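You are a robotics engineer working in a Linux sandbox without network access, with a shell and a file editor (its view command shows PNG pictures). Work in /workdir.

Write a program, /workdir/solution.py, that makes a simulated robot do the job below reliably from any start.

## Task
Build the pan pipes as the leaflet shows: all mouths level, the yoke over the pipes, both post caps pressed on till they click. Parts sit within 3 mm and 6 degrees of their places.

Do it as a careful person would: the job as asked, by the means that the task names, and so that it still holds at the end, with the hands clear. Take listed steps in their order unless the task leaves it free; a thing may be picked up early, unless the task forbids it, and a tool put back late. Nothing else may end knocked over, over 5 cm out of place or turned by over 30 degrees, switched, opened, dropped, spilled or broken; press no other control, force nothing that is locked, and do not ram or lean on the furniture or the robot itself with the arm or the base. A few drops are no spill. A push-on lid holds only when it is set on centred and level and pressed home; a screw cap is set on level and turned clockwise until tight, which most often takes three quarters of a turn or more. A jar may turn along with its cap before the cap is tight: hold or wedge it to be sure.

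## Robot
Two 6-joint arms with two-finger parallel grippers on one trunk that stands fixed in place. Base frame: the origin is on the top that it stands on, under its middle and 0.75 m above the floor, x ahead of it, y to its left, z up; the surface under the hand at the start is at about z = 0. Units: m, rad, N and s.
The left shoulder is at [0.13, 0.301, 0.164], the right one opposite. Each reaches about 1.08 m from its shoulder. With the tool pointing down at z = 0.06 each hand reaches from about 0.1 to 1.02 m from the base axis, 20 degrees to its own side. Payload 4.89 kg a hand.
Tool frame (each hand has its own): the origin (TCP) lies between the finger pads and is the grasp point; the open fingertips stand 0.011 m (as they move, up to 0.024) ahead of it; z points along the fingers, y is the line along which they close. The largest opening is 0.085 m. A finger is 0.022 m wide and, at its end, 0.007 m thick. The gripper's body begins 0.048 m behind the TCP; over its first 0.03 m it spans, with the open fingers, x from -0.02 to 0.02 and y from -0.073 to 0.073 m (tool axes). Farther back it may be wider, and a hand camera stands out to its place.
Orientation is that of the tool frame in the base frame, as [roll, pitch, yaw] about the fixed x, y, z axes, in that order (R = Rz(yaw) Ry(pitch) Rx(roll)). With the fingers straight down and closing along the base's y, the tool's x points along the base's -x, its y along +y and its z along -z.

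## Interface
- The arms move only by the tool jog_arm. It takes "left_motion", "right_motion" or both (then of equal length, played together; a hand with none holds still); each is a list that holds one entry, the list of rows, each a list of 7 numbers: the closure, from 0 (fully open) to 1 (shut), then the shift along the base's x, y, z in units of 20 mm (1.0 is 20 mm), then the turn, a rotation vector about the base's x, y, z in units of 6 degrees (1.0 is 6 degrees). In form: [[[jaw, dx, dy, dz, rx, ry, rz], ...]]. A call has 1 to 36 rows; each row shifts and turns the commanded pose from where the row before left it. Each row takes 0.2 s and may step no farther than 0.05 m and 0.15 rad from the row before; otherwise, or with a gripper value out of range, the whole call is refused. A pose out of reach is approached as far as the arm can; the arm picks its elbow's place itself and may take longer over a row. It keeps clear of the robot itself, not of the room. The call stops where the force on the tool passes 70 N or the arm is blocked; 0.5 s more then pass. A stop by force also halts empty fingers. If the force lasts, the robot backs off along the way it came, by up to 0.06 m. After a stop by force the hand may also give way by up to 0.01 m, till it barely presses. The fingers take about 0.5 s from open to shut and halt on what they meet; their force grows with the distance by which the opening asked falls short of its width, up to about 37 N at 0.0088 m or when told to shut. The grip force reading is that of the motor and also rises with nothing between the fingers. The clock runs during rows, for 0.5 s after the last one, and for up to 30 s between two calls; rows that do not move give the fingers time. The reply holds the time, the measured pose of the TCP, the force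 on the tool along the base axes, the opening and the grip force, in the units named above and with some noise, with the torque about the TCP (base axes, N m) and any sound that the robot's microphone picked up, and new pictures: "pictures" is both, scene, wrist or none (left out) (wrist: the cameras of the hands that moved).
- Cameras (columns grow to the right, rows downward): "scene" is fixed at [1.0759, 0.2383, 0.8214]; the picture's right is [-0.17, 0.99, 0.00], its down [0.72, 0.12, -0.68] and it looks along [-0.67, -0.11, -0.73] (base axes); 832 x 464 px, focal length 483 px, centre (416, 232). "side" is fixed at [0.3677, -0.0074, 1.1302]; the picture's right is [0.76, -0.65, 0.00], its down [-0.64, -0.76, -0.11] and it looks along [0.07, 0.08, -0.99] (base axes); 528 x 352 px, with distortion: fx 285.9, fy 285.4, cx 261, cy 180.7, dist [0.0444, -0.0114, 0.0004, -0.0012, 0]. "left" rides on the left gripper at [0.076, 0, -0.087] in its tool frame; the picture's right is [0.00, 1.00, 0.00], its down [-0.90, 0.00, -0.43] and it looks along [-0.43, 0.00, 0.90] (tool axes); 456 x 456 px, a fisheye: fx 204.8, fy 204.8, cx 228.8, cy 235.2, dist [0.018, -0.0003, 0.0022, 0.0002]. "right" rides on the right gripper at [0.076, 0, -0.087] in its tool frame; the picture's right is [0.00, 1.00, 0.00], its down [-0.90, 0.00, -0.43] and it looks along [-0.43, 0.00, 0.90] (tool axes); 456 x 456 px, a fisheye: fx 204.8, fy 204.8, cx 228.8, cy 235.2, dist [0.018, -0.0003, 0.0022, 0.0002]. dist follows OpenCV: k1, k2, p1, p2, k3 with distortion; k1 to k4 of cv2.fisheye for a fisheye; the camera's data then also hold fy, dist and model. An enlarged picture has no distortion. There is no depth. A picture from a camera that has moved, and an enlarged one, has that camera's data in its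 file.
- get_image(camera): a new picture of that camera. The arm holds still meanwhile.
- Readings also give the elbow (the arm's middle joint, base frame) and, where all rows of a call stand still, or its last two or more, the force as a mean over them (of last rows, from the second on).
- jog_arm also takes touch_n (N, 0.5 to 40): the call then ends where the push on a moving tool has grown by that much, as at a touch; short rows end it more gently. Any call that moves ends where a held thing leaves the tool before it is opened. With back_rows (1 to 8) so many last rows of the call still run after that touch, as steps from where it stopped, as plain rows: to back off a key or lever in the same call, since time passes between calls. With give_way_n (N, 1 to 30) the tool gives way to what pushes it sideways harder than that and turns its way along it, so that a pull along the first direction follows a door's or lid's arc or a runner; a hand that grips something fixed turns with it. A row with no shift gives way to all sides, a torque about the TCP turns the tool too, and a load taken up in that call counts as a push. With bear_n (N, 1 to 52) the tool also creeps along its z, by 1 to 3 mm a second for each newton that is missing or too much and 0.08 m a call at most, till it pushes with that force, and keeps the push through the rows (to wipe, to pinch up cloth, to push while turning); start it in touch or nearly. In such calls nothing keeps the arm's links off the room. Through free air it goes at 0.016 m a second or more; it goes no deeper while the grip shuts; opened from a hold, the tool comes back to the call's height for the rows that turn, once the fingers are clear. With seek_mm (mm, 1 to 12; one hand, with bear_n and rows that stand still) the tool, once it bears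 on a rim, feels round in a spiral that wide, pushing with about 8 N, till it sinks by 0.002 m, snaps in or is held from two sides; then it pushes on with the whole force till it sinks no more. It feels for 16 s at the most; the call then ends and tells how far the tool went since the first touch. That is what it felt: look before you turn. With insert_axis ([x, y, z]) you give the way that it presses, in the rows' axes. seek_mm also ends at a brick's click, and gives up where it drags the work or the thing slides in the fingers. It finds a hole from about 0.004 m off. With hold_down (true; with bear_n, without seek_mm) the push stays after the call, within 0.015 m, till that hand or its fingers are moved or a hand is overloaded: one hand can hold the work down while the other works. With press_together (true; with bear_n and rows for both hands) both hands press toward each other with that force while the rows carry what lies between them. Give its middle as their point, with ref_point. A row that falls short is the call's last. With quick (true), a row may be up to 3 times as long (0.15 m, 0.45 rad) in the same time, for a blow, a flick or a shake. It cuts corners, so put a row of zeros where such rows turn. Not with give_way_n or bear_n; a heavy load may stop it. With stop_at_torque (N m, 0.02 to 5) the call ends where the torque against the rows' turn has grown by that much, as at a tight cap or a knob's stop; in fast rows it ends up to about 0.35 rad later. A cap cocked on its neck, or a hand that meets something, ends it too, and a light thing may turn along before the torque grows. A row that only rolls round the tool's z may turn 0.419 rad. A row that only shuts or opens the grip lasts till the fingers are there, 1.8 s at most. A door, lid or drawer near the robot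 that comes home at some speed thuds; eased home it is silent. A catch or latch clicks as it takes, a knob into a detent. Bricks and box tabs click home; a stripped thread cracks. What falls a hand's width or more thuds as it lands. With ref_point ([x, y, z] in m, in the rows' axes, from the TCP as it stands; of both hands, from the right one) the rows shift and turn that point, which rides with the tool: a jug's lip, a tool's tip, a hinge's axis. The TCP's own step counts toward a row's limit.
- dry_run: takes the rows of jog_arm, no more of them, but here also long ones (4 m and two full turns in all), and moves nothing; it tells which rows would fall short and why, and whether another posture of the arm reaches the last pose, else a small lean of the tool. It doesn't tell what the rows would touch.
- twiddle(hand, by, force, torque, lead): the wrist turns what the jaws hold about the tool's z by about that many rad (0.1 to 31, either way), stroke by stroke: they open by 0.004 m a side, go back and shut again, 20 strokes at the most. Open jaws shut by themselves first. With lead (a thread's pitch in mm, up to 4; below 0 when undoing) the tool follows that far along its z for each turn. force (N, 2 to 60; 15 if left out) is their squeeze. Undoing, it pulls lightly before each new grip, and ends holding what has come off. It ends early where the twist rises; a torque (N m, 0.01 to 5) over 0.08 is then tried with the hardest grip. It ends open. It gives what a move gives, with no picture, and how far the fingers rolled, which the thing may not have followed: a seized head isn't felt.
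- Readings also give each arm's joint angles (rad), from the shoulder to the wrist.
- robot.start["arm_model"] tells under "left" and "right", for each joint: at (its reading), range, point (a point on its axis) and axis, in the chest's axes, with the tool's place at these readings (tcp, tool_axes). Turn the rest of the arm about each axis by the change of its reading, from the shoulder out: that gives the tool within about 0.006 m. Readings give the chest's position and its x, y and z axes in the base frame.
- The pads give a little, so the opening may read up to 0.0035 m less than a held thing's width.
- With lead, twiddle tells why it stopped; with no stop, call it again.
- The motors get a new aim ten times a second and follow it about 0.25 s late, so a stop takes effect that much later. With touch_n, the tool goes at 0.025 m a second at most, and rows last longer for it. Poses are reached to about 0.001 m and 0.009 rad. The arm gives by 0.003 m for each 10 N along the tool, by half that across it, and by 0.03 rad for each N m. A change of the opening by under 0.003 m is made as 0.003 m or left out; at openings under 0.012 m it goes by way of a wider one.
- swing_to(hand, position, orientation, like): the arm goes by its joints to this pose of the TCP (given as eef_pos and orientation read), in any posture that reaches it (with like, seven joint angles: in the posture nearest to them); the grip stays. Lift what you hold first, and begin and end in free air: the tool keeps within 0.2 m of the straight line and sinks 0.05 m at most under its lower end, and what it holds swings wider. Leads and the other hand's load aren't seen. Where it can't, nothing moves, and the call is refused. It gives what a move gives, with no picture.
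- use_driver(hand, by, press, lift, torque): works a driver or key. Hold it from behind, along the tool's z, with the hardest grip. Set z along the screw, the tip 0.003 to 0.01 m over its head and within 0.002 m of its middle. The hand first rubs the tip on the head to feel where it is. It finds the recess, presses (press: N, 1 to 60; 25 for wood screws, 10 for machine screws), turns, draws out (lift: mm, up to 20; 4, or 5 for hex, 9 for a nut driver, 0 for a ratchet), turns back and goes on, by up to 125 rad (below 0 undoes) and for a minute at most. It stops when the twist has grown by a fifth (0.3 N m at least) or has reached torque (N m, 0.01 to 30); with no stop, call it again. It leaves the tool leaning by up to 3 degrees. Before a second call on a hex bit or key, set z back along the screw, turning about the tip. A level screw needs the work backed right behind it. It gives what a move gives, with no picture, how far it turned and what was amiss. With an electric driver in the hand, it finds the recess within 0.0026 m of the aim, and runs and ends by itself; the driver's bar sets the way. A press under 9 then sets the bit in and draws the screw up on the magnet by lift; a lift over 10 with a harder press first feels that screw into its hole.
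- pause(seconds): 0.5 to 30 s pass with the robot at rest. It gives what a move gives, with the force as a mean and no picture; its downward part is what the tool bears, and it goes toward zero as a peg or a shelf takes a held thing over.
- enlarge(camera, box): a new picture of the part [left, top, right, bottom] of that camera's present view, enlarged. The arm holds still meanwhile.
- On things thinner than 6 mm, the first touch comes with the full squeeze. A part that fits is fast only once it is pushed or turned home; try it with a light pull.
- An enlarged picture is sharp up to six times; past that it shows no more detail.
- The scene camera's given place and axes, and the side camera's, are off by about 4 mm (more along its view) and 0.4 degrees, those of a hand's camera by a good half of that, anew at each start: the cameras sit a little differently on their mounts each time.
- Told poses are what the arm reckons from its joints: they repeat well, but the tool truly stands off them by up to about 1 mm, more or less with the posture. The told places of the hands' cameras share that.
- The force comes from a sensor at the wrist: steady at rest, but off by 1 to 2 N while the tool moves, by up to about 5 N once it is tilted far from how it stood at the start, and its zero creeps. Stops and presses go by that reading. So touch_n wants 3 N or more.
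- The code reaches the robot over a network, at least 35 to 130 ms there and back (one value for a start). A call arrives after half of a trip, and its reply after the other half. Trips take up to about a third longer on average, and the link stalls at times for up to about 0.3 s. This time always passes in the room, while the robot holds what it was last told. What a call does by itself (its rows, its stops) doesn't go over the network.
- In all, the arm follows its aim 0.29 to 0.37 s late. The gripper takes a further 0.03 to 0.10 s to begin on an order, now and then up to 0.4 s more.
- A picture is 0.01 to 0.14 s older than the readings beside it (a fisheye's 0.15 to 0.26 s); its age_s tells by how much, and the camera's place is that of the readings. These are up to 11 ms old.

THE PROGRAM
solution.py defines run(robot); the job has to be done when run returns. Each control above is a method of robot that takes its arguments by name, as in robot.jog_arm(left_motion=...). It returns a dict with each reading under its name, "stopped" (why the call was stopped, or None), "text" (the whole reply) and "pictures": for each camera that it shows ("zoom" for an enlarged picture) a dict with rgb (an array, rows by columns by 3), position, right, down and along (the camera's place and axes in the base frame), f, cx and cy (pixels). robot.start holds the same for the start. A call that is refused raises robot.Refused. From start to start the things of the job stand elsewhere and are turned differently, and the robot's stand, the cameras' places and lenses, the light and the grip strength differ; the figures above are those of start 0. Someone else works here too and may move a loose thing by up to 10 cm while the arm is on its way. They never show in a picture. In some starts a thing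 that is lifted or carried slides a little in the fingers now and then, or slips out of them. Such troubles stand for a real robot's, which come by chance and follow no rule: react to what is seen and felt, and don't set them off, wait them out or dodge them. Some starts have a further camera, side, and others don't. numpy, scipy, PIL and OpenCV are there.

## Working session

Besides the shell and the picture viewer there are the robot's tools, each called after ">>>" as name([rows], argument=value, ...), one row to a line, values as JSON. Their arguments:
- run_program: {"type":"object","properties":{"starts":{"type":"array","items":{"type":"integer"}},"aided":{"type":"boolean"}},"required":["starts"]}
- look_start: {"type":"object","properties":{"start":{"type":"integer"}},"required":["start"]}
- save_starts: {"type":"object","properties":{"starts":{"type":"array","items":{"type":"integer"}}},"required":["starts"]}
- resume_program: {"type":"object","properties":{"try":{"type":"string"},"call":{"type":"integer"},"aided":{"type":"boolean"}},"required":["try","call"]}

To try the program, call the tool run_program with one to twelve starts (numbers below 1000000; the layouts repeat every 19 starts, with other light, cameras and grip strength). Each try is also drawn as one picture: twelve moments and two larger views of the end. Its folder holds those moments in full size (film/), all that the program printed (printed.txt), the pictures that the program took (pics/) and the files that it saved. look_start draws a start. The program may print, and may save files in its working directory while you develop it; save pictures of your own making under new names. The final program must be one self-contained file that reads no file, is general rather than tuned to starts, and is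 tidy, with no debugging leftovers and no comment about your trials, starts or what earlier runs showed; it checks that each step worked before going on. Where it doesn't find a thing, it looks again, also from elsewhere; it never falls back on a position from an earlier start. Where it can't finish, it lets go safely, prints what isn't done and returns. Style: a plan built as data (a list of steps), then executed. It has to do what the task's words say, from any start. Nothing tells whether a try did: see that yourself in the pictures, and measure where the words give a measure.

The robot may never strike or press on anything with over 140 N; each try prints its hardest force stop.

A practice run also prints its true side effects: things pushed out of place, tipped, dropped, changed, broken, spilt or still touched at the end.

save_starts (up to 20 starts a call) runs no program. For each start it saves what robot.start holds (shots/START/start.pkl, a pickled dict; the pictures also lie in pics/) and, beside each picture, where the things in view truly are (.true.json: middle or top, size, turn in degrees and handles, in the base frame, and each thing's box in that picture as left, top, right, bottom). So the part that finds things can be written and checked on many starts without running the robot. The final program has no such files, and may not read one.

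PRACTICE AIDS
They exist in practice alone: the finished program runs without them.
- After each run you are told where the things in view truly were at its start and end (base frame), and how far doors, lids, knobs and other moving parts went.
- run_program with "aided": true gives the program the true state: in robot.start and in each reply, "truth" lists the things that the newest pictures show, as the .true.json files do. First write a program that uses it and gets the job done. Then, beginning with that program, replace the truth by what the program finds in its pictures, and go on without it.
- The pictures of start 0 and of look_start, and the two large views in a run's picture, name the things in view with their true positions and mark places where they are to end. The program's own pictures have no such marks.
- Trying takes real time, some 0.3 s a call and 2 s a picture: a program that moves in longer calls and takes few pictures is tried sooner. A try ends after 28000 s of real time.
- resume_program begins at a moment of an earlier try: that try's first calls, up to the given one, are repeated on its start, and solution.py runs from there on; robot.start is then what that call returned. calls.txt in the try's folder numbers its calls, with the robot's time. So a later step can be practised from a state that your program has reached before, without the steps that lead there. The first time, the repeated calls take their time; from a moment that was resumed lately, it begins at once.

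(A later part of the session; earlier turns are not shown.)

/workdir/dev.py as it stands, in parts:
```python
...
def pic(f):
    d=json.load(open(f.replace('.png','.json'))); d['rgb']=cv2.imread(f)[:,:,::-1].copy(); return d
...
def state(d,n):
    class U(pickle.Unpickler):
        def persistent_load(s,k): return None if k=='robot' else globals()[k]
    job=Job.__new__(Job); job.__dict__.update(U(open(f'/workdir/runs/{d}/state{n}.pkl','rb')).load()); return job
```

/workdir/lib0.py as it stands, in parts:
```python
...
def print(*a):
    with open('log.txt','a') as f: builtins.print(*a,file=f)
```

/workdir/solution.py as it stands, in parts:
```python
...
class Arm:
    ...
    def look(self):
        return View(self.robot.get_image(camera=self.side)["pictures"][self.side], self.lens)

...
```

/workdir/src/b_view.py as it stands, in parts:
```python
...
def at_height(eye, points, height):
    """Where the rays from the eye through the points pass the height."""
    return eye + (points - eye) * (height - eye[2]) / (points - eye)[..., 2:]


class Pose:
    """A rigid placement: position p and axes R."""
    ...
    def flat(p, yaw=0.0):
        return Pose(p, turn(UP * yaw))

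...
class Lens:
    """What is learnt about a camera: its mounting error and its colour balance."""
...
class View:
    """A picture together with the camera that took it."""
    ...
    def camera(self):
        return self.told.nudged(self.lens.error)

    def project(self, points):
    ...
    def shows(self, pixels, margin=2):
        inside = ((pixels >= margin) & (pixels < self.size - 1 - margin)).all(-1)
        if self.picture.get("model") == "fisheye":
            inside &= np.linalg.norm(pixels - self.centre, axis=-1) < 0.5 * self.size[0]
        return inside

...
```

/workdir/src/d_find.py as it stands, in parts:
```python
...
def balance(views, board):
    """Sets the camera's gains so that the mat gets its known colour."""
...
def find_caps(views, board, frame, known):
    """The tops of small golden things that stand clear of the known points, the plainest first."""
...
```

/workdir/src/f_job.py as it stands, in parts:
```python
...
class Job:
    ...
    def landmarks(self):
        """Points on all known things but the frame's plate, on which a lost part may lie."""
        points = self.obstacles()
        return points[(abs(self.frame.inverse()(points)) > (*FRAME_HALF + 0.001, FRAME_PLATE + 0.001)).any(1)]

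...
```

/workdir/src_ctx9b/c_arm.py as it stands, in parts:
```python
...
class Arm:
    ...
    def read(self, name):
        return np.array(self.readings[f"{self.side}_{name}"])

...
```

>>> run_program(starts=[131,132,133,134,135,136,137,138,139,140])

```text
start 131: the program ran to its end; ended at 569 s after 316 calls; force stops 0; side effects: none; picture: runs/043_start131/film.png
truly, at the start (base frame, m): do pipe middle [0.405, 0.52, 0.096], turned -90.0 degrees; re pipe middle [0.305, 0.1, 0.087], turned -90.0 degrees; mi pipe middle [0.305, 0.59, 0.079], turned -90.0 degrees; fa pipe middle [0.405, 0.03, 0.075], turned -90.0 degrees; sol pipe middle [0.305, 0.52, 0.069], turned -90.0 degrees; la pipe middle [0.305, -0.04, 0.063], turned -90.0 degrees; si pipe middle [0.305, 0.66, 0.057], turned -90.0 degrees; high do pipe middle [0.405, 0.1, 0.055], turned -90.0 degrees; high re pipe middle [0.405, 0.59, 0.051], turned -90.0 degrees; pipe yoke middle [0.215, 0.31, 0.025], turned -90.0 degrees; post cap middle [0.321, 0.488, 0.017], turned 165.0 degrees; post cap middle [0.48, -0.034, 0.017], turned -133.0 degrees; bar lamp arm middle [0.475, 1.096, 0.322], turned to -0.0 degrees (shut 0.0, open 50.0); headphones middle [0.122, 0.945, 0.02], turned 100.0 degrees; label printer battery cover middle [0.351, -0.155, 0.032], turned to 0.0 degrees (shut 0.0, open 115.0); label printer letter q key middle [0.285, -0.132, 0.026], slid to -0.0 (shut 0.0, open 0.003)
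truly, at the end (base frame, m): do pipe middle [0.36, 0.392, 0.11], turned -90.0 degrees; re pipe middle [0.36, 0.372, 0.119], turned -90.0 degrees; mi pipe middle [0.36, 0.351, 0.127], turned -90.0 degrees; fa pipe middle [0.36, 0.331, 0.131], turned -90.0 degrees; sol pipe middle [0.36, 0.31, 0.137], turned -90.0 degrees; la pipe middle [0.36, 0.29, 0.143], turned -90.0 degrees; si pipe middle [0.361, 0.269, 0.148], turned -77.0 degrees; high do pipe middle [0.36, 0.249, 0.151], turned -81.0 degrees; high re pipe middle [0.361, 0.228, 0.155], turned -101.0 degrees; pipe yoke middle [0.36, 0.311, 0.159], turned -90.0 degrees; post cap middle [0.361, 0.416, 0.171], turned 150.0 degrees; post cap middle [0.36, 0.204, 0.171], turned -50.0 degrees; pan pipe frame middle [0.36, 0.31, 0.09], turned -90.0 degrees; rubber stamp middle [0.23, -0.85, 0.034], turned -90.0 degrees; pan pipe work board middle [0.325, 0.31, 0.016], turned -90.0 degrees; battery charger middle [0.578, 0.22, 0.014], turned -90.0 degrees
truly, parts that move: bar lamp arm turns from 0 (shut) to 50 (open) degrees: -0 at the start, -0 to -0 on the way, -0 at the end; label printer battery cover turns from 0 (shut) to 115 (open) degrees: 0 at the start, 0 to 0 on the way, 0 at the end; label printer letter q key slides from 0 (shut) to 3 (open) mm: -0 at the start, -0 to -0 on the way, -0 at the end; electric pencil sharpener start key slides from 0 (shut) to 3 (open) mm: -0 at the start, -0 to -0 on the way, -0 at the end; electric pencil sharpener shavings drawer slides from 0 (shut) to 70 (open) mm: 0 at the start, 0 to 0 on the way, 0 at the end; label printer letter w key slides from 0 (shut) to 3 (open) mm: -0 at the start, -0 to -0 on the way, -0 at the end; label printer letter a key slides from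 0 (shut) to 3 (open) mm: -0 at the start, -0 to -0 on the way, -0 at the end; label printer letter z key slides from 0 (shut) to 3 (open) mm: -0 at the start, -0 to -0 on the way, -0 at the end
The pan pipes are built.

start 132: the program ran to its end; ended at 572 s after 322 calls; force stops 0; side effects: none; picture: runs/043_start132/film.png
truly, at the start (base frame, m): do pipe middle [0.405, 0.32, 0.096], turned -90.0 degrees; re pipe middle [0.305, -0.1, 0.087], turned -90.0 degrees; mi pipe middle [0.305, 0.39, 0.079], turned -90.0 degrees; fa pipe middle [0.405, -0.17, 0.075], turned -90.0 degrees; sol pipe middle [0.305, 0.32, 0.069], turned -90.0 degrees; la pipe middle [0.305, -0.24, 0.063], turned -90.0 degrees; si pipe middle [0.305, 0.46, 0.057], turned -90.0 degrees; high do pipe middle [0.405, -0.1, 0.055], turned -90.0 degrees; high re pipe middle [0.405, 0.39, 0.051], turned -90.0 degrees; pipe yoke middle [0.215, 0.11, 0.025], turned -90.0 degrees; post cap middle [0.182, 0.415, 0.017], turned 78.0 degrees; post cap middle [0.238, -0.032, 0.017], turned -41.0 degrees; bar lamp arm middle [0.475, 0.896, 0.322], turned to -0.0 degrees (shut 0.0, open 50.0); bar lamp middle [0.475, 0.795, 0.142], turned 0.0 degrees; pan pipe frame middle [0.36, 0.11, 0.09], turned -90.0 degrees; bar lamp switch middle [0.44, 0.795, 0.023], turned to -0.0 degrees (shut 0.0, open 24.0)
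truly, at the end (base frame, m): do pipe middle [0.36, 0.192, 0.11], turned -90.0 degrees; re pipe middle [0.361, 0.171, 0.119], turned -90.0 degrees; mi pipe middle [0.36, 0.151, 0.127], turned -90.0 degrees; fa pipe middle [0.36, 0.13, 0.131], turned -90.0 degrees; sol pipe middle [0.36, 0.11, 0.137], turned -90.0 degrees; la pipe middle [0.36, 0.09, 0.143], turned -90.0 degrees; si pipe middle [0.361, 0.069, 0.148], turned -78.0 degrees; high do pipe middle [0.36, 0.048, 0.151], turned -90.0 degrees; high re pipe middle [0.36, 0.028, 0.155], turned -90.0 degrees; pipe yoke middle [0.36, 0.11, 0.159], turned -90.0 degrees; post cap middle [0.36, 0.216, 0.171], turned 23.0 degrees; post cap middle [0.36, 0.004, 0.171], turned -41.0 degrees; pan pipe frame middle [0.36, 0.11, 0.09], turned -90.0 degrees; record card middle [0.23, -0.917, 0.001], turned -86.0 degrees; card terminal six key middle [0.259, -0.784, 0.028], slid to -0.0 (shut 0.0, open 0.003); card terminal three key middle [0.28, -0.784, 0.028], slid to -0.0 (shut 0.0, open 0.003)
truly, parts that move: bar lamp arm turns from 0 (shut) to 50 (open) degrees: -0 at the start, -0 to -0 on the way, -0 at the end; bar lamp switch turns from 0 (shut) to 24 (open) degrees: -0 at the start, -0 to -0 on the way, -0 at the end; electric pencil sharpener start key slides from 0 (shut) to 3 (open) mm: -0 at the start, -0 to -0 on the way, -0 at the end; electric pencil sharpener shavings drawer slides from 0 (shut) to 70 (open) mm: 0 at the start, 0 to 0 on the way, 0 at the end; label printer battery cover turns from 0 (shut) to 115 (open) degrees: 0 at the start, 0 to 0 on the way, 0 at the end; label printer letter q key slides from 0 (shut) to 3 (open) mm: -0 at the start, -0 to -0 on the way, -0 at the end; label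 printer letter w key slides from 0 (shut) to 3 (open) mm: -0 at the start, -0 to -0 on the way, -0 at the end; label printer letter a key slides from 0 (shut) to 3 (open) mm: -0 at the start, -0 to -0 on the way, -0 at the end
The pan pipes are built.

start 133: the program ran to its end; ended at 552 s after 310 calls; force stops 0; side effects: none; picture: runs/043_start133/film.png
truly, at the start (base frame, m): do pipe middle [0.405, 0.27, 0.096], turned -90.0 degrees; re pipe middle [0.305, -0.15, 0.087], turned -90.0 degrees; mi pipe middle [0.305, 0.34, 0.079], turned -90.0 degrees; fa pipe middle [0.405, -0.22, 0.075], turned -90.0 degrees; sol pipe middle [0.305, 0.27, 0.069], turned -90.0 degrees; la pipe middle [0.305, -0.29, 0.063], turned -90.0 degrees; si pipe middle [0.305, 0.41, 0.057], turned -90.0 degrees; high do pipe middle [0.405, -0.15, 0.055], turned -90.0 degrees; high re pipe middle [0.405, 0.34, 0.051], turned -90.0 degrees; pipe yoke middle [0.215, 0.06, 0.025], turned -90.0 degrees; post cap middle [0.371, 0.419, 0.017], turned 10.0 degrees; post cap middle [0.173, 0.074, 0.017], turned 159.0 degrees; battery charger plug middle [0.745, -0.1, 0.075], turned -90.0 degrees; battery charger middle [0.578, -0.03, 0.014], turned -90.0 degrees; bar lamp plug middle [0.745, 0.46, 0.075], turned -90.0 degrees; electric pencil sharpener start key middle [0.555, 0.212, 0.112], slid to -0.0 (shut 0.0, open 0.003)
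truly, at the end (base frame, m): do pipe middle [0.36, 0.142, 0.11], turned -90.0 degrees; re pipe middle [0.36, 0.122, 0.119], turned -90.0 degrees; mi pipe middle [0.36, 0.101, 0.127], turned -89.0 degrees; fa pipe middle [0.36, 0.08, 0.131], turned -90.0 degrees; sol pipe middle [0.36, 0.06, 0.137], turned -90.0 degrees; la pipe middle [0.36, 0.039, 0.143], turned -90.0 degrees; si pipe middle [0.36, 0.019, 0.148], turned -90.0 degrees; high do pipe middle [0.36, -0.002, 0.151], turned -90.0 degrees; high re pipe middle [0.36, -0.022, 0.155], turned -90.0 degrees; pipe yoke middle [0.361, 0.06, 0.159], turned -90.0 degrees; post cap middle [0.36, 0.166, 0.171], turned 11.0 degrees; post cap middle [0.36, -0.046, 0.171], turned -134.0 degrees; pan pipe frame middle [0.36, 0.06, 0.09], turned -90.0 degrees; card terminal six key middle [0.259, -0.834, 0.028], slid to -0.0 (shut 0.0, open 0.003); card terminal three key middle [0.28, -0.834, 0.028], slid to -0.0 (shut 0.0, open 0.003); card terminal nine key middle [0.238, -0.834, 0.028], slid to -0.0 (shut 0.0, open 0.003)
truly, parts that move: electric pencil sharpener start key slides from 0 (shut) to 3 (open) mm: -0 at the start, -0 to -0 on the way, -0 at the end; electric pencil sharpener shavings drawer slides from 0 (shut) to 70 (open) mm: 0 at the start, 0 to 0 on the way, 0 at the end; label printer battery cover turns from 0 (shut) to 115 (open) degrees: 0 at the start, 0 to 0 on the way, 0 at the end; label printer letter q key slides from 0 (shut) to 3 (open) mm: -0 at the start, -0 to -0 on the way, -0 at the end; label printer letter w key slides from 0 (shut) to 3 (open) mm: -0 at the start, -0 to -0 on the way, -0 at the end; label printer letter a key slides from 0 (shut) to 3 (open) mm: -0 at the start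, -0 to -0 on the way, -0 at the end; card terminal six key slides from 0 (shut) to 3 (open) mm: -0 at the start, -0 to -0 on the way, -0 at the end; card terminal three key slides from 0 (shut) to 3 (open) mm: -0 at the start, -0 to -0 on the way, -0 at the end
The pan pipes are built.

start 134: the program ran to its end; ended at 771 s after 429 calls; force stops 0; side effects: none; picture: runs/043_start134/film.png
truly, at the start (base frame, m): do pipe middle [0.405, 0.52, 0.096], turned -90.0 degrees; re pipe middle [0.305, 0.1, 0.087], turned -90.0 degrees; mi pipe middle [0.305, 0.59, 0.079], turned -90.0 degrees; fa pipe middle [0.405, 0.03, 0.075], turned -90.0 degrees; sol pipe middle [0.305, 0.52, 0.069], turned -90.0 degrees; la pipe middle [0.305, -0.04, 0.063], turned -90.0 degrees; si pipe middle [0.305, 0.66, 0.057], turned -90.0 degrees; high do pipe middle [0.405, 0.1, 0.055], turned -90.0 degrees; high re pipe middle [0.405, 0.59, 0.051], turned -90.0 degrees; pipe yoke middle [0.215, 0.31, 0.025], turned -90.0 degrees; post cap middle [0.283, 0.379, 0.017], turned -155.0 degrees; post cap middle [0.44, 0.188, 0.017], turned -69.0 degrees; electric pencil sharpener start key middle [0.555, 0.462, 0.112], slid to -0.0 (shut 0.0, open 0.003); pan pipe frame middle [0.36, 0.31, 0.09], turned -90.0 degrees; electric pencil sharpener middle [0.59, 0.45, 0.055], turned -90.0 degrees; label printer battery cover middle [0.351, -0.155, 0.032], turned to 0.0 degrees (shut 0.0, open 115.0)
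truly, at the end (base frame, m): do pipe middle [0.36, 0.392, 0.11], turned -90.0 degrees; re pipe middle [0.36, 0.372, 0.119], turned -90.0 degrees; mi pipe middle [0.36, 0.351, 0.127], turned -90.0 degrees; fa pipe middle [0.36, 0.331, 0.131], turned -90.0 degrees; sol pipe middle [0.36, 0.31, 0.137], turned -90.0 degrees; la pipe middle [0.36, 0.289, 0.143], turned -109.0 degrees; si pipe middle [0.36, 0.269, 0.148], turned -90.0 degrees; high do pipe middle [0.36, 0.248, 0.151], turned -90.0 degrees; high re pipe middle [0.36, 0.228, 0.155], turned -90.0 degrees; pipe yoke middle [0.361, 0.31, 0.159], turned -90.0 degrees; post cap middle [0.36, 0.416, 0.171], turned -156.0 degrees; post cap middle [0.36, 0.204, 0.171], turned -80.0 degrees; pan pipe frame middle [0.36, 0.31, 0.09], turned -90.0 degrees; rubber stamp middle [0.23, -0.85, 0.034], turned -90.0 degrees; pan pipe work board middle [0.325, 0.31, 0.016], turned -90.0 degrees; battery charger middle [0.578, 0.22, 0.014], turned -90.0 degrees
truly, parts that move: electric pencil sharpener start key slides from 0 (shut) to 3 (open) mm: -0 at the start, -0 to -0 on the way, -0 at the end; label printer battery cover turns from 0 (shut) to 115 (open) degrees: 0 at the start, 0 to 0 on the way, 0 at the end; electric pencil sharpener shavings drawer slides from 0 (shut) to 70 (open) mm: 0 at the start, 0 to 0 on the way, 0 at the end; label printer letter q key slides from 0 (shut) to 3 (open) mm: -0 at the start, -0 to -0 on the way, -0 at the end; label printer letter w key slides from 0 (shut) to 3 (open) mm: -0 at the start, -0 to -0 on the way, -0 at the end; label printer letter a key slides from 0 (shut) to 3 (open) mm: -0 at the start, -0 to -0 on the way, -0 at the end; label printer letter z key slides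 from 0 (shut) to 3 (open) mm: -0 at the start, -0 to -0 on the way, -0 at the end
Trying to put on the first cap: the post cap is not where it was.
The pan pipes are built.

start 135: the program ran to its end; ended at 556 s after 313 calls; force stops 0; side effects: none; picture: runs/043_start135/film.png
truly, at the start (base frame, m): do pipe middle [0.405, 0.47, 0.096], turned -90.0 degrees; re pipe middle [0.305, 0.05, 0.087], turned -90.0 degrees; mi pipe middle [0.305, 0.54, 0.079], turned -90.0 degrees; fa pipe middle [0.405, -0.02, 0.075], turned -90.0 degrees; sol pipe middle [0.305, 0.47, 0.069], turned -90.0 degrees; la pipe middle [0.305, -0.09, 0.063], turned -90.0 degrees; si pipe middle [0.305, 0.61, 0.057], turned -90.0 degrees; high do pipe middle [0.405, 0.05, 0.055], turned -90.0 degrees; high re pipe middle [0.405, 0.54, 0.051], turned -90.0 degrees; pipe yoke middle [0.215, 0.26, 0.025], turned -90.0 degrees; post cap middle [0.436, 0.494, 0.017], turned -14.0 degrees; post cap middle [0.359, -0.053, 0.017], turned -99.0 degrees; electric pencil sharpener start key middle [0.555, 0.412, 0.112], slid to -0.0 (shut 0.0, open 0.003); electric pencil sharpener middle [0.59, 0.4, 0.055], turned -90.0 degrees; electric pencil sharpener shavings drawer middle [0.579, 0.4, 0.019], slid to 0.0 (shut 0.0, open 0.07); pan pipe frame middle [0.36, 0.26, 0.09], turned -90.0 degrees
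truly, at the end (base frame, m): do pipe middle [0.361, 0.342, 0.11], turned -90.0 degrees; re pipe middle [0.361, 0.322, 0.119], turned -91.0 degrees; mi pipe middle [0.36, 0.301, 0.127], turned -90.0 degrees; fa pipe middle [0.36, 0.28, 0.131], turned -91.0 degrees; sol pipe middle [0.36, 0.26, 0.137], turned -90.0 degrees; la pipe middle [0.36, 0.24, 0.143], turned -90.0 degrees; si pipe middle [0.361, 0.219, 0.148], turned -90.0 degrees; high do pipe middle [0.361, 0.198, 0.151], turned -90.0 degrees; high re pipe middle [0.36, 0.178, 0.155], turned -105.0 degrees; pipe yoke middle [0.36, 0.26, 0.159], turned -90.0 degrees; post cap middle [0.361, 0.366, 0.171], turned 9.0 degrees; post cap middle [0.36, 0.154, 0.171], turned -76.0 degrees; pan pipe frame middle [0.36, 0.26, 0.09], turned -90.0 degrees; rubber stamp middle [0.23, -0.9, 0.034], turned -90.0 degrees; pan pipe work board middle [0.325, 0.26, 0.016], turned -90.0 degrees; record card middle [0.23, -0.767, 0.001], turned -86.0 degrees
truly, parts that move: electric pencil sharpener start key slides from 0 (shut) to 3 (open) mm: -0 at the start, -0 to -0 on the way, -0 at the end; electric pencil sharpener shavings drawer slides from 0 (shut) to 70 (open) mm: 0 at the start, 0 to 0 on the way, 0 at the end; battery charger front bay spring slides from 0 (shut) to 3 (open) mm: -0 at the start, -0 to -0 on the way, -0 at the end; label printer battery cover turns from 0 (shut) to 115 (open) degrees: 0 at the start, 0 to 0 on the way, 0 at the end; label printer letter q key slides from 0 (shut) to 3 (open) mm: -0 at the start, -0 to -0 on the way, -0 at the end; label printer letter w key slides from 0 (shut) to 3 (open) mm: -0 at the start, -0 to -0 on the way, -0 at the end; label printer letter a key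 slides from 0 (shut) to 3 (open) mm: -0 at the start, -0 to -0 on the way, -0 at the end; label printer letter z key slides from 0 (shut) to 3 (open) mm: -0 at the start, -0 to -0 on the way, -0 at the end
The pan pipes are built.

start 136: the program ran to its end; ended at 531 s after 307 calls; force stops 0; side effects: none; picture: runs/043_start136/film.png
truly, at the start (base frame, m): do pipe middle [0.405, 0.32, 0.096], turned -90.0 degrees; re pipe middle [0.305, -0.1, 0.087], turned -90.0 degrees; mi pipe middle [0.305, 0.39, 0.079], turned -90.0 degrees; fa pipe middle [0.405, -0.17, 0.075], turned -90.0 degrees; sol pipe middle [0.305, 0.32, 0.069], turned -90.0 degrees; la pipe middle [0.305, -0.24, 0.063], turned -90.0 degrees; si pipe middle [0.305, 0.46, 0.057], turned -90.0 degrees; high do pipe middle [0.405, -0.1, 0.055], turned -90.0 degrees; high re pipe middle [0.405, 0.39, 0.051], turned -90.0 degrees; pipe yoke middle [0.215, 0.11, 0.025], turned -90.0 degrees; post cap middle [0.429, 0.471, 0.017], turned 3.0 degrees; post cap middle [0.473, -0.117, 0.017], turned -149.0 degrees; pan pipe frame middle [0.36, 0.11, 0.09], turned -90.0 degrees; bar lamp plug middle [0.745, 0.51, 0.075], turned -90.0 degrees; bar lamp arm middle [0.475, 0.896, 0.322], turned to -0.0 degrees (shut 0.0, open 50.0); grey laptop plug middle [0.745, 0.4, 0.075], turned -90.0 degrees
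truly, at the end (base frame, m): do pipe middle [0.36, 0.192, 0.11], turned -90.0 degrees; re pipe middle [0.36, 0.171, 0.119], turned -90.0 degrees; mi pipe middle [0.36, 0.151, 0.127], turned -90.0 degrees; fa pipe middle [0.36, 0.13, 0.131], turned -90.0 degrees; sol pipe middle [0.36, 0.11, 0.137], turned -90.0 degrees; la pipe middle [0.361, 0.09, 0.143], turned -90.0 degrees; si pipe middle [0.36, 0.069, 0.148], turned -90.0 degrees; high do pipe middle [0.36, 0.048, 0.151], turned -90.0 degrees; high re pipe middle [0.36, 0.028, 0.155], turned -90.0 degrees; pipe yoke middle [0.36, 0.11, 0.159], turned -90.0 degrees; post cap middle [0.36, 0.216, 0.171], turned 3.0 degrees; post cap middle [0.36, 0.004, 0.171], turned -59.0 degrees; pan pipe frame middle [0.36, 0.11, 0.09], turned -90.0 degrees; record card middle [0.23, -0.917, 0.001], turned -86.0 degrees; card terminal six key middle [0.259, -0.784, 0.028], slid to -0.0 (shut 0.0, open 0.003); pan pipe work board middle [0.325, 0.11, 0.016], turned -90.0 degrees
truly, parts that move: bar lamp arm turns from 0 (shut) to 50 (open) degrees: -0 at the start, -0 to -0 on the way, -0 at the end; card terminal two key slides from 0 (shut) to 3 (open) mm: -0 at the start, -0 to -0 on the way, -0 at the end; card terminal one key slides from 0 (shut) to 3 (open) mm: -0 at the start, -0 to -0 on the way, -0 at the end; card terminal four key slides from 0 (shut) to 3 (open) mm: -0 at the start, -0 to -0 on the way, -0 at the end; electric pencil sharpener start key slides from 0 (shut) to 3 (open) mm: -0 at the start, -0 to -0 on the way, -0 at the end; electric pencil sharpener shavings drawer slides from 0 (shut) to 70 (open) mm: 0 at the start, 0 to 0 on the way, 0 at the end; label printer battery cover turns from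 0 (shut) to 115 (open) degrees: 0 at the start, 0 to 0 on the way, 0 at the end; label printer letter q key slides from 0 (shut) to 3 (open) mm: -0 at the start, -0 to -0 on the way, -0 at the end
The pan pipes are built.

start 137: the program ran to its end; ended at 1049 s after 669 calls; force stops 0; side effects: none; picture: runs/043_start137/film.png
truly, at the start (base frame, m): do pipe middle [0.405, 0.32, 0.096], turned -90.0 degrees; re pipe middle [0.305, -0.1, 0.087], turned -90.0 degrees; mi pipe middle [0.305, 0.39, 0.079], turned -90.0 degrees; fa pipe middle [0.405, -0.17, 0.075], turned -90.0 degrees; sol pipe middle [0.305, 0.32, 0.069], turned -90.0 degrees; la pipe middle [0.305, -0.24, 0.063], turned -90.0 degrees; si pipe middle [0.305, 0.46, 0.057], turned -90.0 degrees; high do pipe middle [0.405, -0.1, 0.055], turned -90.0 degrees; high re pipe middle [0.405, 0.39, 0.051], turned -90.0 degrees; pipe yoke middle [0.215, 0.11, 0.025], turned -90.0 degrees; post cap middle [0.16, 0.347, 0.017], turned 33.0 degrees; post cap middle [0.198, -0.145, 0.017], turned 97.0 degrees; bar lamp arm middle [0.475, 0.896, 0.322], turned to -0.0 degrees (shut 0.0, open 50.0); battery charger plug middle [0.745, -0.05, 0.075], turned -90.0 degrees; battery charger middle [0.578, 0.02, 0.014], turned -90.0 degrees; bar lamp middle [0.475, 0.795, 0.142], turned 0.0 degrees
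truly, at the end (base frame, m): do pipe middle [0.36, 0.192, 0.11], turned -90.0 degrees; re pipe middle [0.36, 0.172, 0.119], turned -90.0 degrees; mi pipe middle [0.36, 0.151, 0.127], turned -90.0 degrees; fa pipe middle [0.36, 0.13, 0.131], turned -90.0 degrees; sol pipe middle [0.36, 0.109, 0.137], turned -90.0 degrees; la pipe middle [0.36, 0.089, 0.143], turned -90.0 degrees; si pipe middle [0.36, 0.069, 0.148], turned -90.0 degrees; high do pipe middle [0.36, 0.048, 0.151], turned -71.0 degrees; high re pipe middle [0.36, 0.028, 0.155], turned -90.0 degrees; pipe yoke middle [0.36, 0.11, 0.159], turned -90.0 degrees; post cap middle [0.36, 0.216, 0.171], turned 71.0 degrees; post cap middle [0.36, 0.004, 0.171], turned 164.0 degrees; pan pipe frame middle [0.36, 0.11, 0.09], turned -90.0 degrees; record card middle [0.23, -0.917, 0.001], turned -86.0 degrees; card terminal six key middle [0.259, -0.784, 0.028], slid to -0.0 (shut 0.0, open 0.003); card terminal three key middle [0.28, -0.784, 0.028], slid to -0.0 (shut 0.0, open 0.003)
truly, parts that move: bar lamp arm turns from 0 (shut) to 50 (open) degrees: -0 at the start, -0 to -0 on the way, -0 at the end; bar lamp switch turns from 0 (shut) to 24 (open) degrees: -0 at the start, -0 to -0 on the way, -0 at the end; electric pencil sharpener start key slides from 0 (shut) to 3 (open) mm: -0 at the start, -0 to -0 on the way, -0 at the end; electric pencil sharpener shavings drawer slides from 0 (shut) to 70 (open) mm: 0 at the start, 0 to 0 on the way, 0 at the end; label printer battery cover turns from 0 (shut) to 115 (open) degrees: 0 at the start, 0 to 0 on the way, 0 at the end; label printer letter q key slides from 0 (shut) to 3 (open) mm: -0 at the start, -0 to -0 on the way, -0 at the end; label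 printer letter w key slides from 0 (shut) to 3 (open) mm: -0 at the start, -0 to -0 on the way, -0 at the end; label printer letter a key slides from 0 (shut) to 3 (open) mm: -0 at the start, -0 to -0 on the way, -0 at the end
Trying to put on the first cap: the part slipped out of the fingers.
Trying to put on the first cap: the part slipped out of the fingers.
Trying to put on the second cap: the post cap is not to be seen.
Trying to put on the second cap: the post cap is not to be seen.
The pan pipes are built.

start 138: the program ran to its end; ended at 580 s after 331 calls; force stops 0; side effects: none; picture: runs/043_start138/film.png
truly, at the start (base frame, m): do pipe middle [0.405, 0.37, 0.096], turned -90.0 degrees; re pipe middle [0.305, -0.05, 0.087], turned -90.0 degrees; mi pipe middle [0.305, 0.44, 0.079], turned -90.0 degrees; fa pipe middle [0.405, -0.12, 0.075], turned -90.0 degrees; sol pipe middle [0.305, 0.37, 0.069], turned -90.0 degrees; la pipe middle [0.305, -0.19, 0.063], turned -90.0 degrees; si pipe middle [0.305, 0.51, 0.057], turned -90.0 degrees; high do pipe middle [0.405, -0.05, 0.055], turned -90.0 degrees; high re pipe middle [0.405, 0.44, 0.051], turned -90.0 degrees; pipe yoke middle [0.215, 0.16, 0.025], turned -90.0 degrees; post cap middle [0.172, 0.272, 0.017], turned 147.0 degrees; post cap middle [0.236, -0.1, 0.017], turned -54.0 degrees; pan pipe frame middle [0.36, 0.16, 0.09], turned -90.0 degrees; pan pipe work board middle [0.325, 0.16, 0.016], turned -90.0 degrees; battery charger front bay spring middle [0.575, 0.095, 0.024], slid to -0.0 (shut 0.0, open 0.003); battery charger middle [0.578, 0.07, 0.014], turned -90.0 degrees
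truly, at the end (base frame, m): do pipe middle [0.36, 0.242, 0.11], turned -90.0 degrees; re pipe middle [0.36, 0.221, 0.119], turned -90.0 degrees; mi pipe middle [0.36, 0.201, 0.127], turned -90.0 degrees; fa pipe middle [0.361, 0.18, 0.131], turned -109.0 degrees; sol pipe middle [0.36, 0.16, 0.137], turned -107.0 degrees; la pipe middle [0.36, 0.139, 0.143], turned -90.0 degrees; si pipe middle [0.36, 0.119, 0.148], turned -90.0 degrees; high do pipe middle [0.36, 0.099, 0.151], turned -106.0 degrees; high re pipe middle [0.36, 0.078, 0.155], turned -90.0 degrees; pipe yoke middle [0.36, 0.16, 0.159], turned -90.0 degrees; post cap middle [0.36, 0.054, 0.171], turned 151.0 degrees; post cap middle [0.361, 0.266, 0.171], turned -64.0 degrees; pan pipe frame middle [0.36, 0.16, 0.09], turned -90.0 degrees; rubber stamp middle [0.23, -1.0, 0.034], turned -90.0 degrees; pan pipe work board middle [0.325, 0.16, 0.016], turned -90.0 degrees; record card middle [0.23, -0.867, 0.001], turned -86.0 degrees
truly, parts that move: battery charger front bay spring slides from 0 (shut) to 3 (open) mm: -0 at the start, -0 to -0 on the way, -0 at the end; electric pencil sharpener start key slides from 0 (shut) to 3 (open) mm: -0 at the start, -0 to -0 on the way, -0 at the end; electric pencil sharpener shavings drawer slides from 0 (shut) to 70 (open) mm: 0 at the start, 0 to 0 on the way, 0 at the end; battery charger back bay spring slides from 0 (shut) to 3 (open) mm: -0 at the start, -0 to -0 on the way, -0 at the end; label printer battery cover turns from 0 (shut) to 115 (open) degrees: 0 at the start, 0 to 0 on the way, 0 at the end; label printer letter q key slides from 0 (shut) to 3 (open) mm: -0 at the start, -0 to -0 on the way, -0 at the end; label printer letter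 w key slides from 0 (shut) to 3 (open) mm: -0 at the start, -0 to -0 on the way, -0 at the end; label printer letter a key slides from 0 (shut) to 3 (open) mm: -0 at the start, -0 to -0 on the way, -0 at the end
The pan pipes are built.

start 139: the program ran to its end; ended at 681 s after 399 calls; force stops 0; side effects: none; picture: runs/043_start139/film.png
truly, at the start (base frame, m): do pipe middle [0.405, 0.37, 0.096], turned -90.0 degrees; re pipe middle [0.305, -0.05, 0.087], turned -90.0 degrees; mi pipe middle [0.305, 0.44, 0.079], turned -90.0 degrees; fa pipe middle [0.405, -0.12, 0.075], turned -90.0 degrees; sol pipe middle [0.305, 0.37, 0.069], turned -90.0 degrees; la pipe middle [0.305, -0.19, 0.063], turned -90.0 degrees; si pipe middle [0.305, 0.51, 0.057], turned -90.0 degrees; high do pipe middle [0.405, -0.05, 0.055], turned -90.0 degrees; high re pipe middle [0.405, 0.44, 0.051], turned -90.0 degrees; pipe yoke middle [0.215, 0.16, 0.025], turned -90.0 degrees; post cap middle [0.197, 0.329, 0.017], turned 7.0 degrees; post cap middle [0.157, 0.232, 0.017], turned 149.0 degrees; bar lamp arm middle [0.475, 0.946, 0.322], turned to -0.0 degrees (shut 0.0, open 50.0); pan pipe frame middle [0.36, 0.16, 0.09], turned -90.0 degrees; bar lamp middle [0.475, 0.845, 0.142], turned 0.0 degrees; headphones middle [0.122, 0.795, 0.02], turned 100.0 degrees
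truly, at the end (base frame, m): do pipe middle [0.36, 0.242, 0.11], turned -90.0 degrees; re pipe middle [0.36, 0.221, 0.119], turned -90.0 degrees; mi pipe middle [0.36, 0.201, 0.127], turned -71.0 degrees; fa pipe middle [0.36, 0.18, 0.131], turned -90.0 degrees; sol pipe middle [0.36, 0.16, 0.137], turned -90.0 degrees; la pipe middle [0.361, 0.139, 0.143], turned -90.0 degrees; si pipe middle [0.36, 0.118, 0.148], turned -90.0 degrees; high do pipe middle [0.36, 0.098, 0.151], turned -90.0 degrees; high re pipe middle [0.36, 0.078, 0.155], turned -110.0 degrees; pipe yoke middle [0.36, 0.16, 0.159], turned -90.0 degrees; post cap middle [0.36, 0.266, 0.171], turned 11.0 degrees; post cap middle [0.36, 0.054, 0.171], turned 149.0 degrees; pan pipe frame middle [0.36, 0.16, 0.09], turned -90.0 degrees; rubber stamp middle [0.23, -1.0, 0.034], turned -90.0 degrees; pan pipe work board middle [0.325, 0.16, 0.016], turned -90.0 degrees; record card middle [0.23, -0.867, 0.001], turned -86.0 degrees
truly, parts that move: bar lamp arm turns from 0 (shut) to 50 (open) degrees: -0 at the start, -0 to -0 on the way, -0 at the end; bar lamp switch turns from 0 (shut) to 24 (open) degrees: -0 at the start, -0 to -0 on the way, -0 at the end; electric pencil sharpener start key slides from 0 (shut) to 3 (open) mm: -0 at the start, -0 to -0 on the way, -0 at the end; electric pencil sharpener shavings drawer slides from 0 (shut) to 70 (open) mm: 0 at the start, 0 to 0 on the way, 0 at the end; label printer battery cover turns from 0 (shut) to 115 (open) degrees: 0 at the start, 0 to 0 on the way, 0 at the end; label printer letter q key slides from 0 (shut) to 3 (open) mm: -0 at the start, -0 to -0 on the way, -0 at the end; label printer letter w key slides from 0 (shut) to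 3 (open) mm: -0 at the start, -0 to -0 on the way, -0 at the end; label printer letter a key slides from 0 (shut) to 3 (open) mm: -0 at the start, -0 to -0 on the way, -0 at the end
Trying to put on the first cap: the post cap is not where it was.
The pan pipes are built.

start 140: the program ran to its end; ended at 567 s after 323 calls; force stops 0; side effects: none; picture: runs/043_start140/film.png
truly, at the start (base frame, m): do pipe middle [0.405, 0.52, 0.096], turned -90.0 degrees; re pipe middle [0.305, 0.1, 0.087], turned -90.0 degrees; mi pipe middle [0.305, 0.59, 0.079], turned -90.0 degrees; fa pipe middle [0.405, 0.03, 0.075], turned -90.0 degrees; sol pipe middle [0.305, 0.52, 0.069], turned -90.0 degrees; la pipe middle [0.305, -0.04, 0.063], turned -90.0 degrees; si pipe middle [0.305, 0.66, 0.057], turned -90.0 degrees; high do pipe middle [0.405, 0.1, 0.055], turned -90.0 degrees; high re pipe middle [0.405, 0.59, 0.051], turned -90.0 degrees; pipe yoke middle [0.215, 0.31, 0.025], turned -90.0 degrees; post cap middle [0.397, 0.688, 0.017], turned -120.0 degrees; post cap middle [0.289, 0.205, 0.017], turned 69.0 degrees; bar lamp arm middle [0.475, 1.096, 0.322], turned to -0.0 degrees (shut 0.0, open 50.0); headphones middle [0.122, 0.945, 0.02], turned 100.0 degrees; bar lamp middle [0.475, 0.995, 0.142], turned 0.0 degrees; label printer battery cover middle [0.351, -0.155, 0.032], turned to 0.0 degrees (shut 0.0, open 115.0)
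truly, at the end (base frame, m): do pipe middle [0.36, 0.392, 0.11], turned -90.0 degrees; re pipe middle [0.361, 0.371, 0.119], turned -90.0 degrees; mi pipe middle [0.361, 0.351, 0.127], turned -90.0 degrees; fa pipe middle [0.361, 0.33, 0.131], turned -90.0 degrees; sol pipe middle [0.36, 0.31, 0.137], turned -100.0 degrees; la pipe middle [0.361, 0.289, 0.143], turned -104.0 degrees; si pipe middle [0.36, 0.269, 0.148], turned -90.0 degrees; high do pipe middle [0.361, 0.248, 0.151], turned -90.0 degrees; high re pipe middle [0.36, 0.228, 0.155], turned -112.0 degrees; pipe yoke middle [0.361, 0.31, 0.159], turned -90.0 degrees; post cap middle [0.36, 0.416, 0.171], turned -120.0 degrees; post cap middle [0.36, 0.204, 0.171], turned 69.0 degrees; pan pipe frame middle [0.36, 0.31, 0.09], turned -90.0 degrees; rubber stamp middle [0.23, -0.85, 0.034], turned -90.0 degrees; pan pipe work board middle [0.325, 0.31, 0.016], turned -90.0 degrees; battery charger middle [0.578, 0.22, 0.014], turned -90.0 degrees
truly, parts that move: bar lamp arm turns from 0 (shut) to 50 (open) degrees: -0 at the start, -0 to -0 on the way, -0 at the end; label printer battery cover turns from 0 (shut) to 115 (open) degrees: 0 at the start, 0 to 0 on the way, 0 at the end; electric pencil sharpener start key slides from 0 (shut) to 3 (open) mm: -0 at the start, -0 to -0 on the way, -0 at the end; electric pencil sharpener shavings drawer slides from 0 (shut) to 70 (open) mm: 0 at the start, 0 to 0 on the way, 0 at the end; label printer letter q key slides from 0 (shut) to 3 (open) mm: -0 at the start, -0 to -0 on the way, -0 at the end; label printer letter w key slides from 0 (shut) to 3 (open) mm: -0 at the start, -0 to -0 on the way, -0 at the end; label printer letter a key slides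 from 0 (shut) to 3 (open) mm: -0 at the start, -0 to -0 on the way, -0 at the end; label printer letter z key slides from 0 (shut) to 3 (open) mm: -0 at the start, -0 to -0 on the way, -0 at the end
The pan pipes are built.
```

```bash
cd /workdir && cp solution.py final_043.py; head -3 runs/043_start137/calls.txt | cut -c1-200; grep -n -i -E 'left the tool' runs/043_start137/calls.txt | cut -c1-200; awk '{print $1,$2,$3,$4,$5}' runs/043_start137/calls.txt | sed -n '225,669p' | grep -v dry_run | awk '{printf "%s ", $0} END{print ""}' | sed 's/jog_arm/J/g; s/get_image/I/g; s/enlarge/Z/g' | cut -c1-300
```

```text
1 8.6 s jog_arm
2 10.3 s jog_arm
3 14.4 s jog_arm
225 396.4 s Z  226 396.5 s Z  227 400.6 s J  228 400.7 s Z  229 400.8 s Z  230 400.9 s Z  231 402.7 s J  232 408.2 s J  233 409.7 s J  234 411.6 s J  235 411.6 s Z  237 415.7 s J  238 415.8 s Z  240 417.7 s J  241 420.3 s J  242 420.4 s Z  243 422.0 s J  244 424.0 s J  245 424.1 s Z  246 427.9 s J  
```

View /workdir/runs/043_start137/film.png

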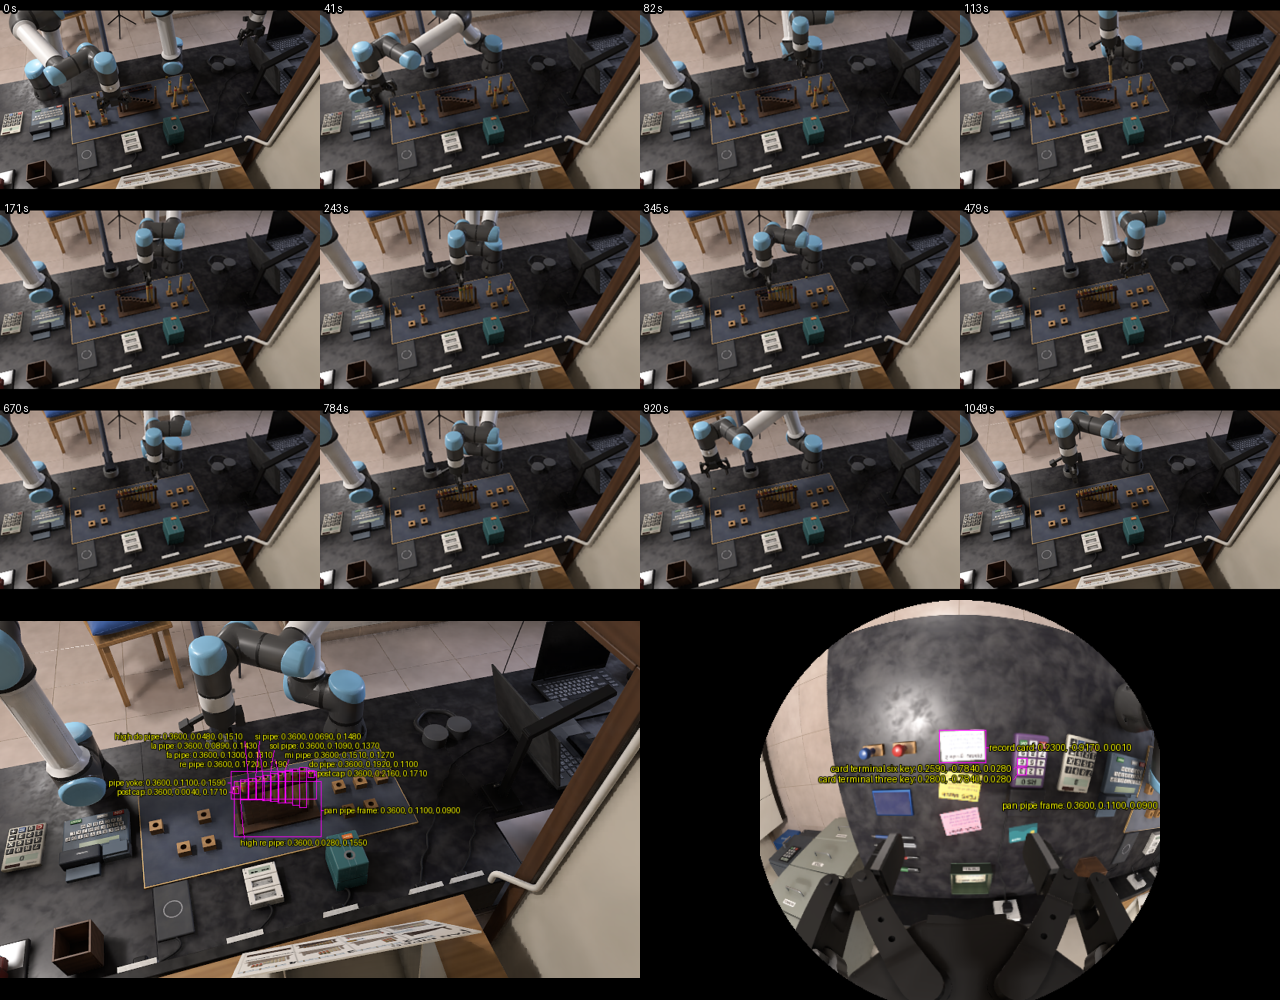

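```bash
cd /workdir && cat > /tmp/c1.py <<'E'
exec(open('/workdir/surveyset.py').read())
d='/workdir/runs/043_start137'
calls=[l.split() for l in open(d+'/calls.txt')]
print(' '.join(f"{c[0]}:{float(c[1]):.0f}{c[3][0].upper()}" for c in calls if float(c[1])>780 and c[3] in('get_image','enlarge')))
fs=sorted(glob.glob(d+'/pics/*_left.png'))[1:]
print([f.split('/')[-1][:3] for f in fs][::7], len(fs), len(glob.glob(d+'/pics/*_zoom.png')))
L=Lens(); V=[View(pic(f),L) for f in fs]
board,frame=Pose.flat((.325,.11,0),-np.pi/2),Pose.flat((.36,.11,0),-np.pi/2)
balance(V[:7],board); print(L.gain)
job=state('042_start118',14)
for c in job.caps.values(): c.pose=None
for k in range(0,len(V),7):
    find_caps(V[k:k+7],board,frame,job.landmarks())
E
python3 /tmp/c1.py | cut -c1-1000 | sed 's/array//g'
```

```text
484:782E 486:784E 489:792E 492:795E 495:798E 499:801E 502:807E 505:810E 508:814E 511:817E 514:822E 517:825E 520:828E 523:832E 526:839E 530:842E 533:844E 538:852E 541:855E 544:859E 547:862E 552:871G 554:874G 556:877G 558:880G 560:883G 562:886G 564:889G 566:896E 568:898E 570:902E 572:904E 575:911E 578:914E 581:917E 585:920E 588:928E 592:932E 603:949E 606:952E 609:955E 613:958E 616:967E 620:971E 631:989E 634:992E 637:995E 640:998E 643:1007E 647:1012E 650:1018E 651:1018E 658:1032E 666:1045E
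['006', '307', '361', '514', '602'] 35 188
[1.11 1.12 1.06]
caps [(0.28, ([ 203., -142.,   24.])), (0.25, ([165., 348.,  24.])), (0.21, ([303., 356.,  24.])), (0.12, ([297., 532.,  15.])), (0.09, ([ 415., -194.,   24.])), (0.08, ([375.,  -8.,  37.]))]
caps [(0.25, ([165., 348.,  24.])), (0.23, ([  91., -246.,   15.])), (0.09, ([393.,  -8.,  37.])), (0.07, ([391., 228.,  37.])), (0.07, ([393.,  42.,  37.])), (0.07, ([333.,  -4.,  37.]))]
caps [(0.27, ([181., 324.,  24.])), (0.23, ([  91., -248.,   15.])), (0.1, ([369., -10.,  37.])), (0.07, ([ 277., -282.,   24.])), (0.07, ([427., 328.,  24.])), (0.07, ([427., 396.,  24.]))]
caps [(0.22, ([  91., -246.,   15.])), (0.09, ([393.,  -6.,  37.])), (0.08, ([363., -14.,  37.])), (0.07, ([ 221., -352.,   15.])), (0.07, ([427., 310.,  24.])), (0.07, ([393.,  36.,  37.]))]
caps [(0.22, ([  91., -246.,   15.])), (0.1, ([393.,  -8.,  37.])), (0.08, ([427., 396.,  24.])), (0.08, ([357., -14.,  37.])), (0.07, ([367., 232.,  37.])), (0.07, ([163.,  56.,  24.]))]
```

```bash
cd /workdir && cat > /tmp/c2.py <<'E'
exec(open('/workdir/surveyset.py').read())
d='/workdir/runs/043_start137'
L=Lens(); L.gain=np.array([1.11,1.12,1.06])
pt=np.array([.089,-.249,.008]); ims=[]
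for f in sorted(glob.glob(d+'/pics/*_zoom.png')):
    n=int(f.split('/')[-1][:3])
    if n<400: continue
    v=View(pic(f),L); u=v.project(pt)
    if v.shows(u,60):
        c=at_height(v.camera.p,v.camera.p+v.camera.R[:,2],.008)
        print(n,v.camera.p*1000,c*1000)
        ims.append(cv2.resize(v.picture['rgb'][:,:,::-1],(200,200)))
ims+= [ims[0]*0]*(-len(ims)%8)
cv2.imwrite('/tmp/o.png',np.vstack([np.hstack(ims[k:k+8]) for k in range(0,len(ims),8)]))
E
python3 /tmp/c2.py
```

```text
461 [ 197.3 -246.3  346. ] [ 358.83 -247.99    8.  ]
464 [  -2.  -245.7  345.4] [ 159.11 -247.43    8.  ]
467 [  97.8 -146.   346.8] [ 259.71 -147.69    8.  ]
471 [ 168.3 -175.3  346.4] [ 330.03 -176.98    8.  ]
538 [ 178.5 -254.7  346.7] [ 340.83 -254.8     8.  ]
541 [ -21.1 -254.4  346.6] [ 141.03 -254.44    8.  ]
544 [  78.2 -154.1  346. ] [ 240.23 -154.04    8.  ]
548 [ 149.4 -183.7  346.5] [ 311.63 -183.73    8.  ]
626 [ 191.  -247.3  347. ] [ 351.68 -247.74    8.  ]
629 [  -8.5 -247.4  346.8] [ 152.16 -247.82    8.  ]
632 [  91.  -147.2  346.8] [ 251.72 -147.56    8.  ]
637 [ 161.9 -176.1  346.7] [ 322.57 -176.48    8.  ]
640 [  13.4 -252.6  145.4] [  79.04 -248.01    8.  ]
644 [  13.4 -252.8  113.1] [  63.62 -249.3     8.  ]
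```

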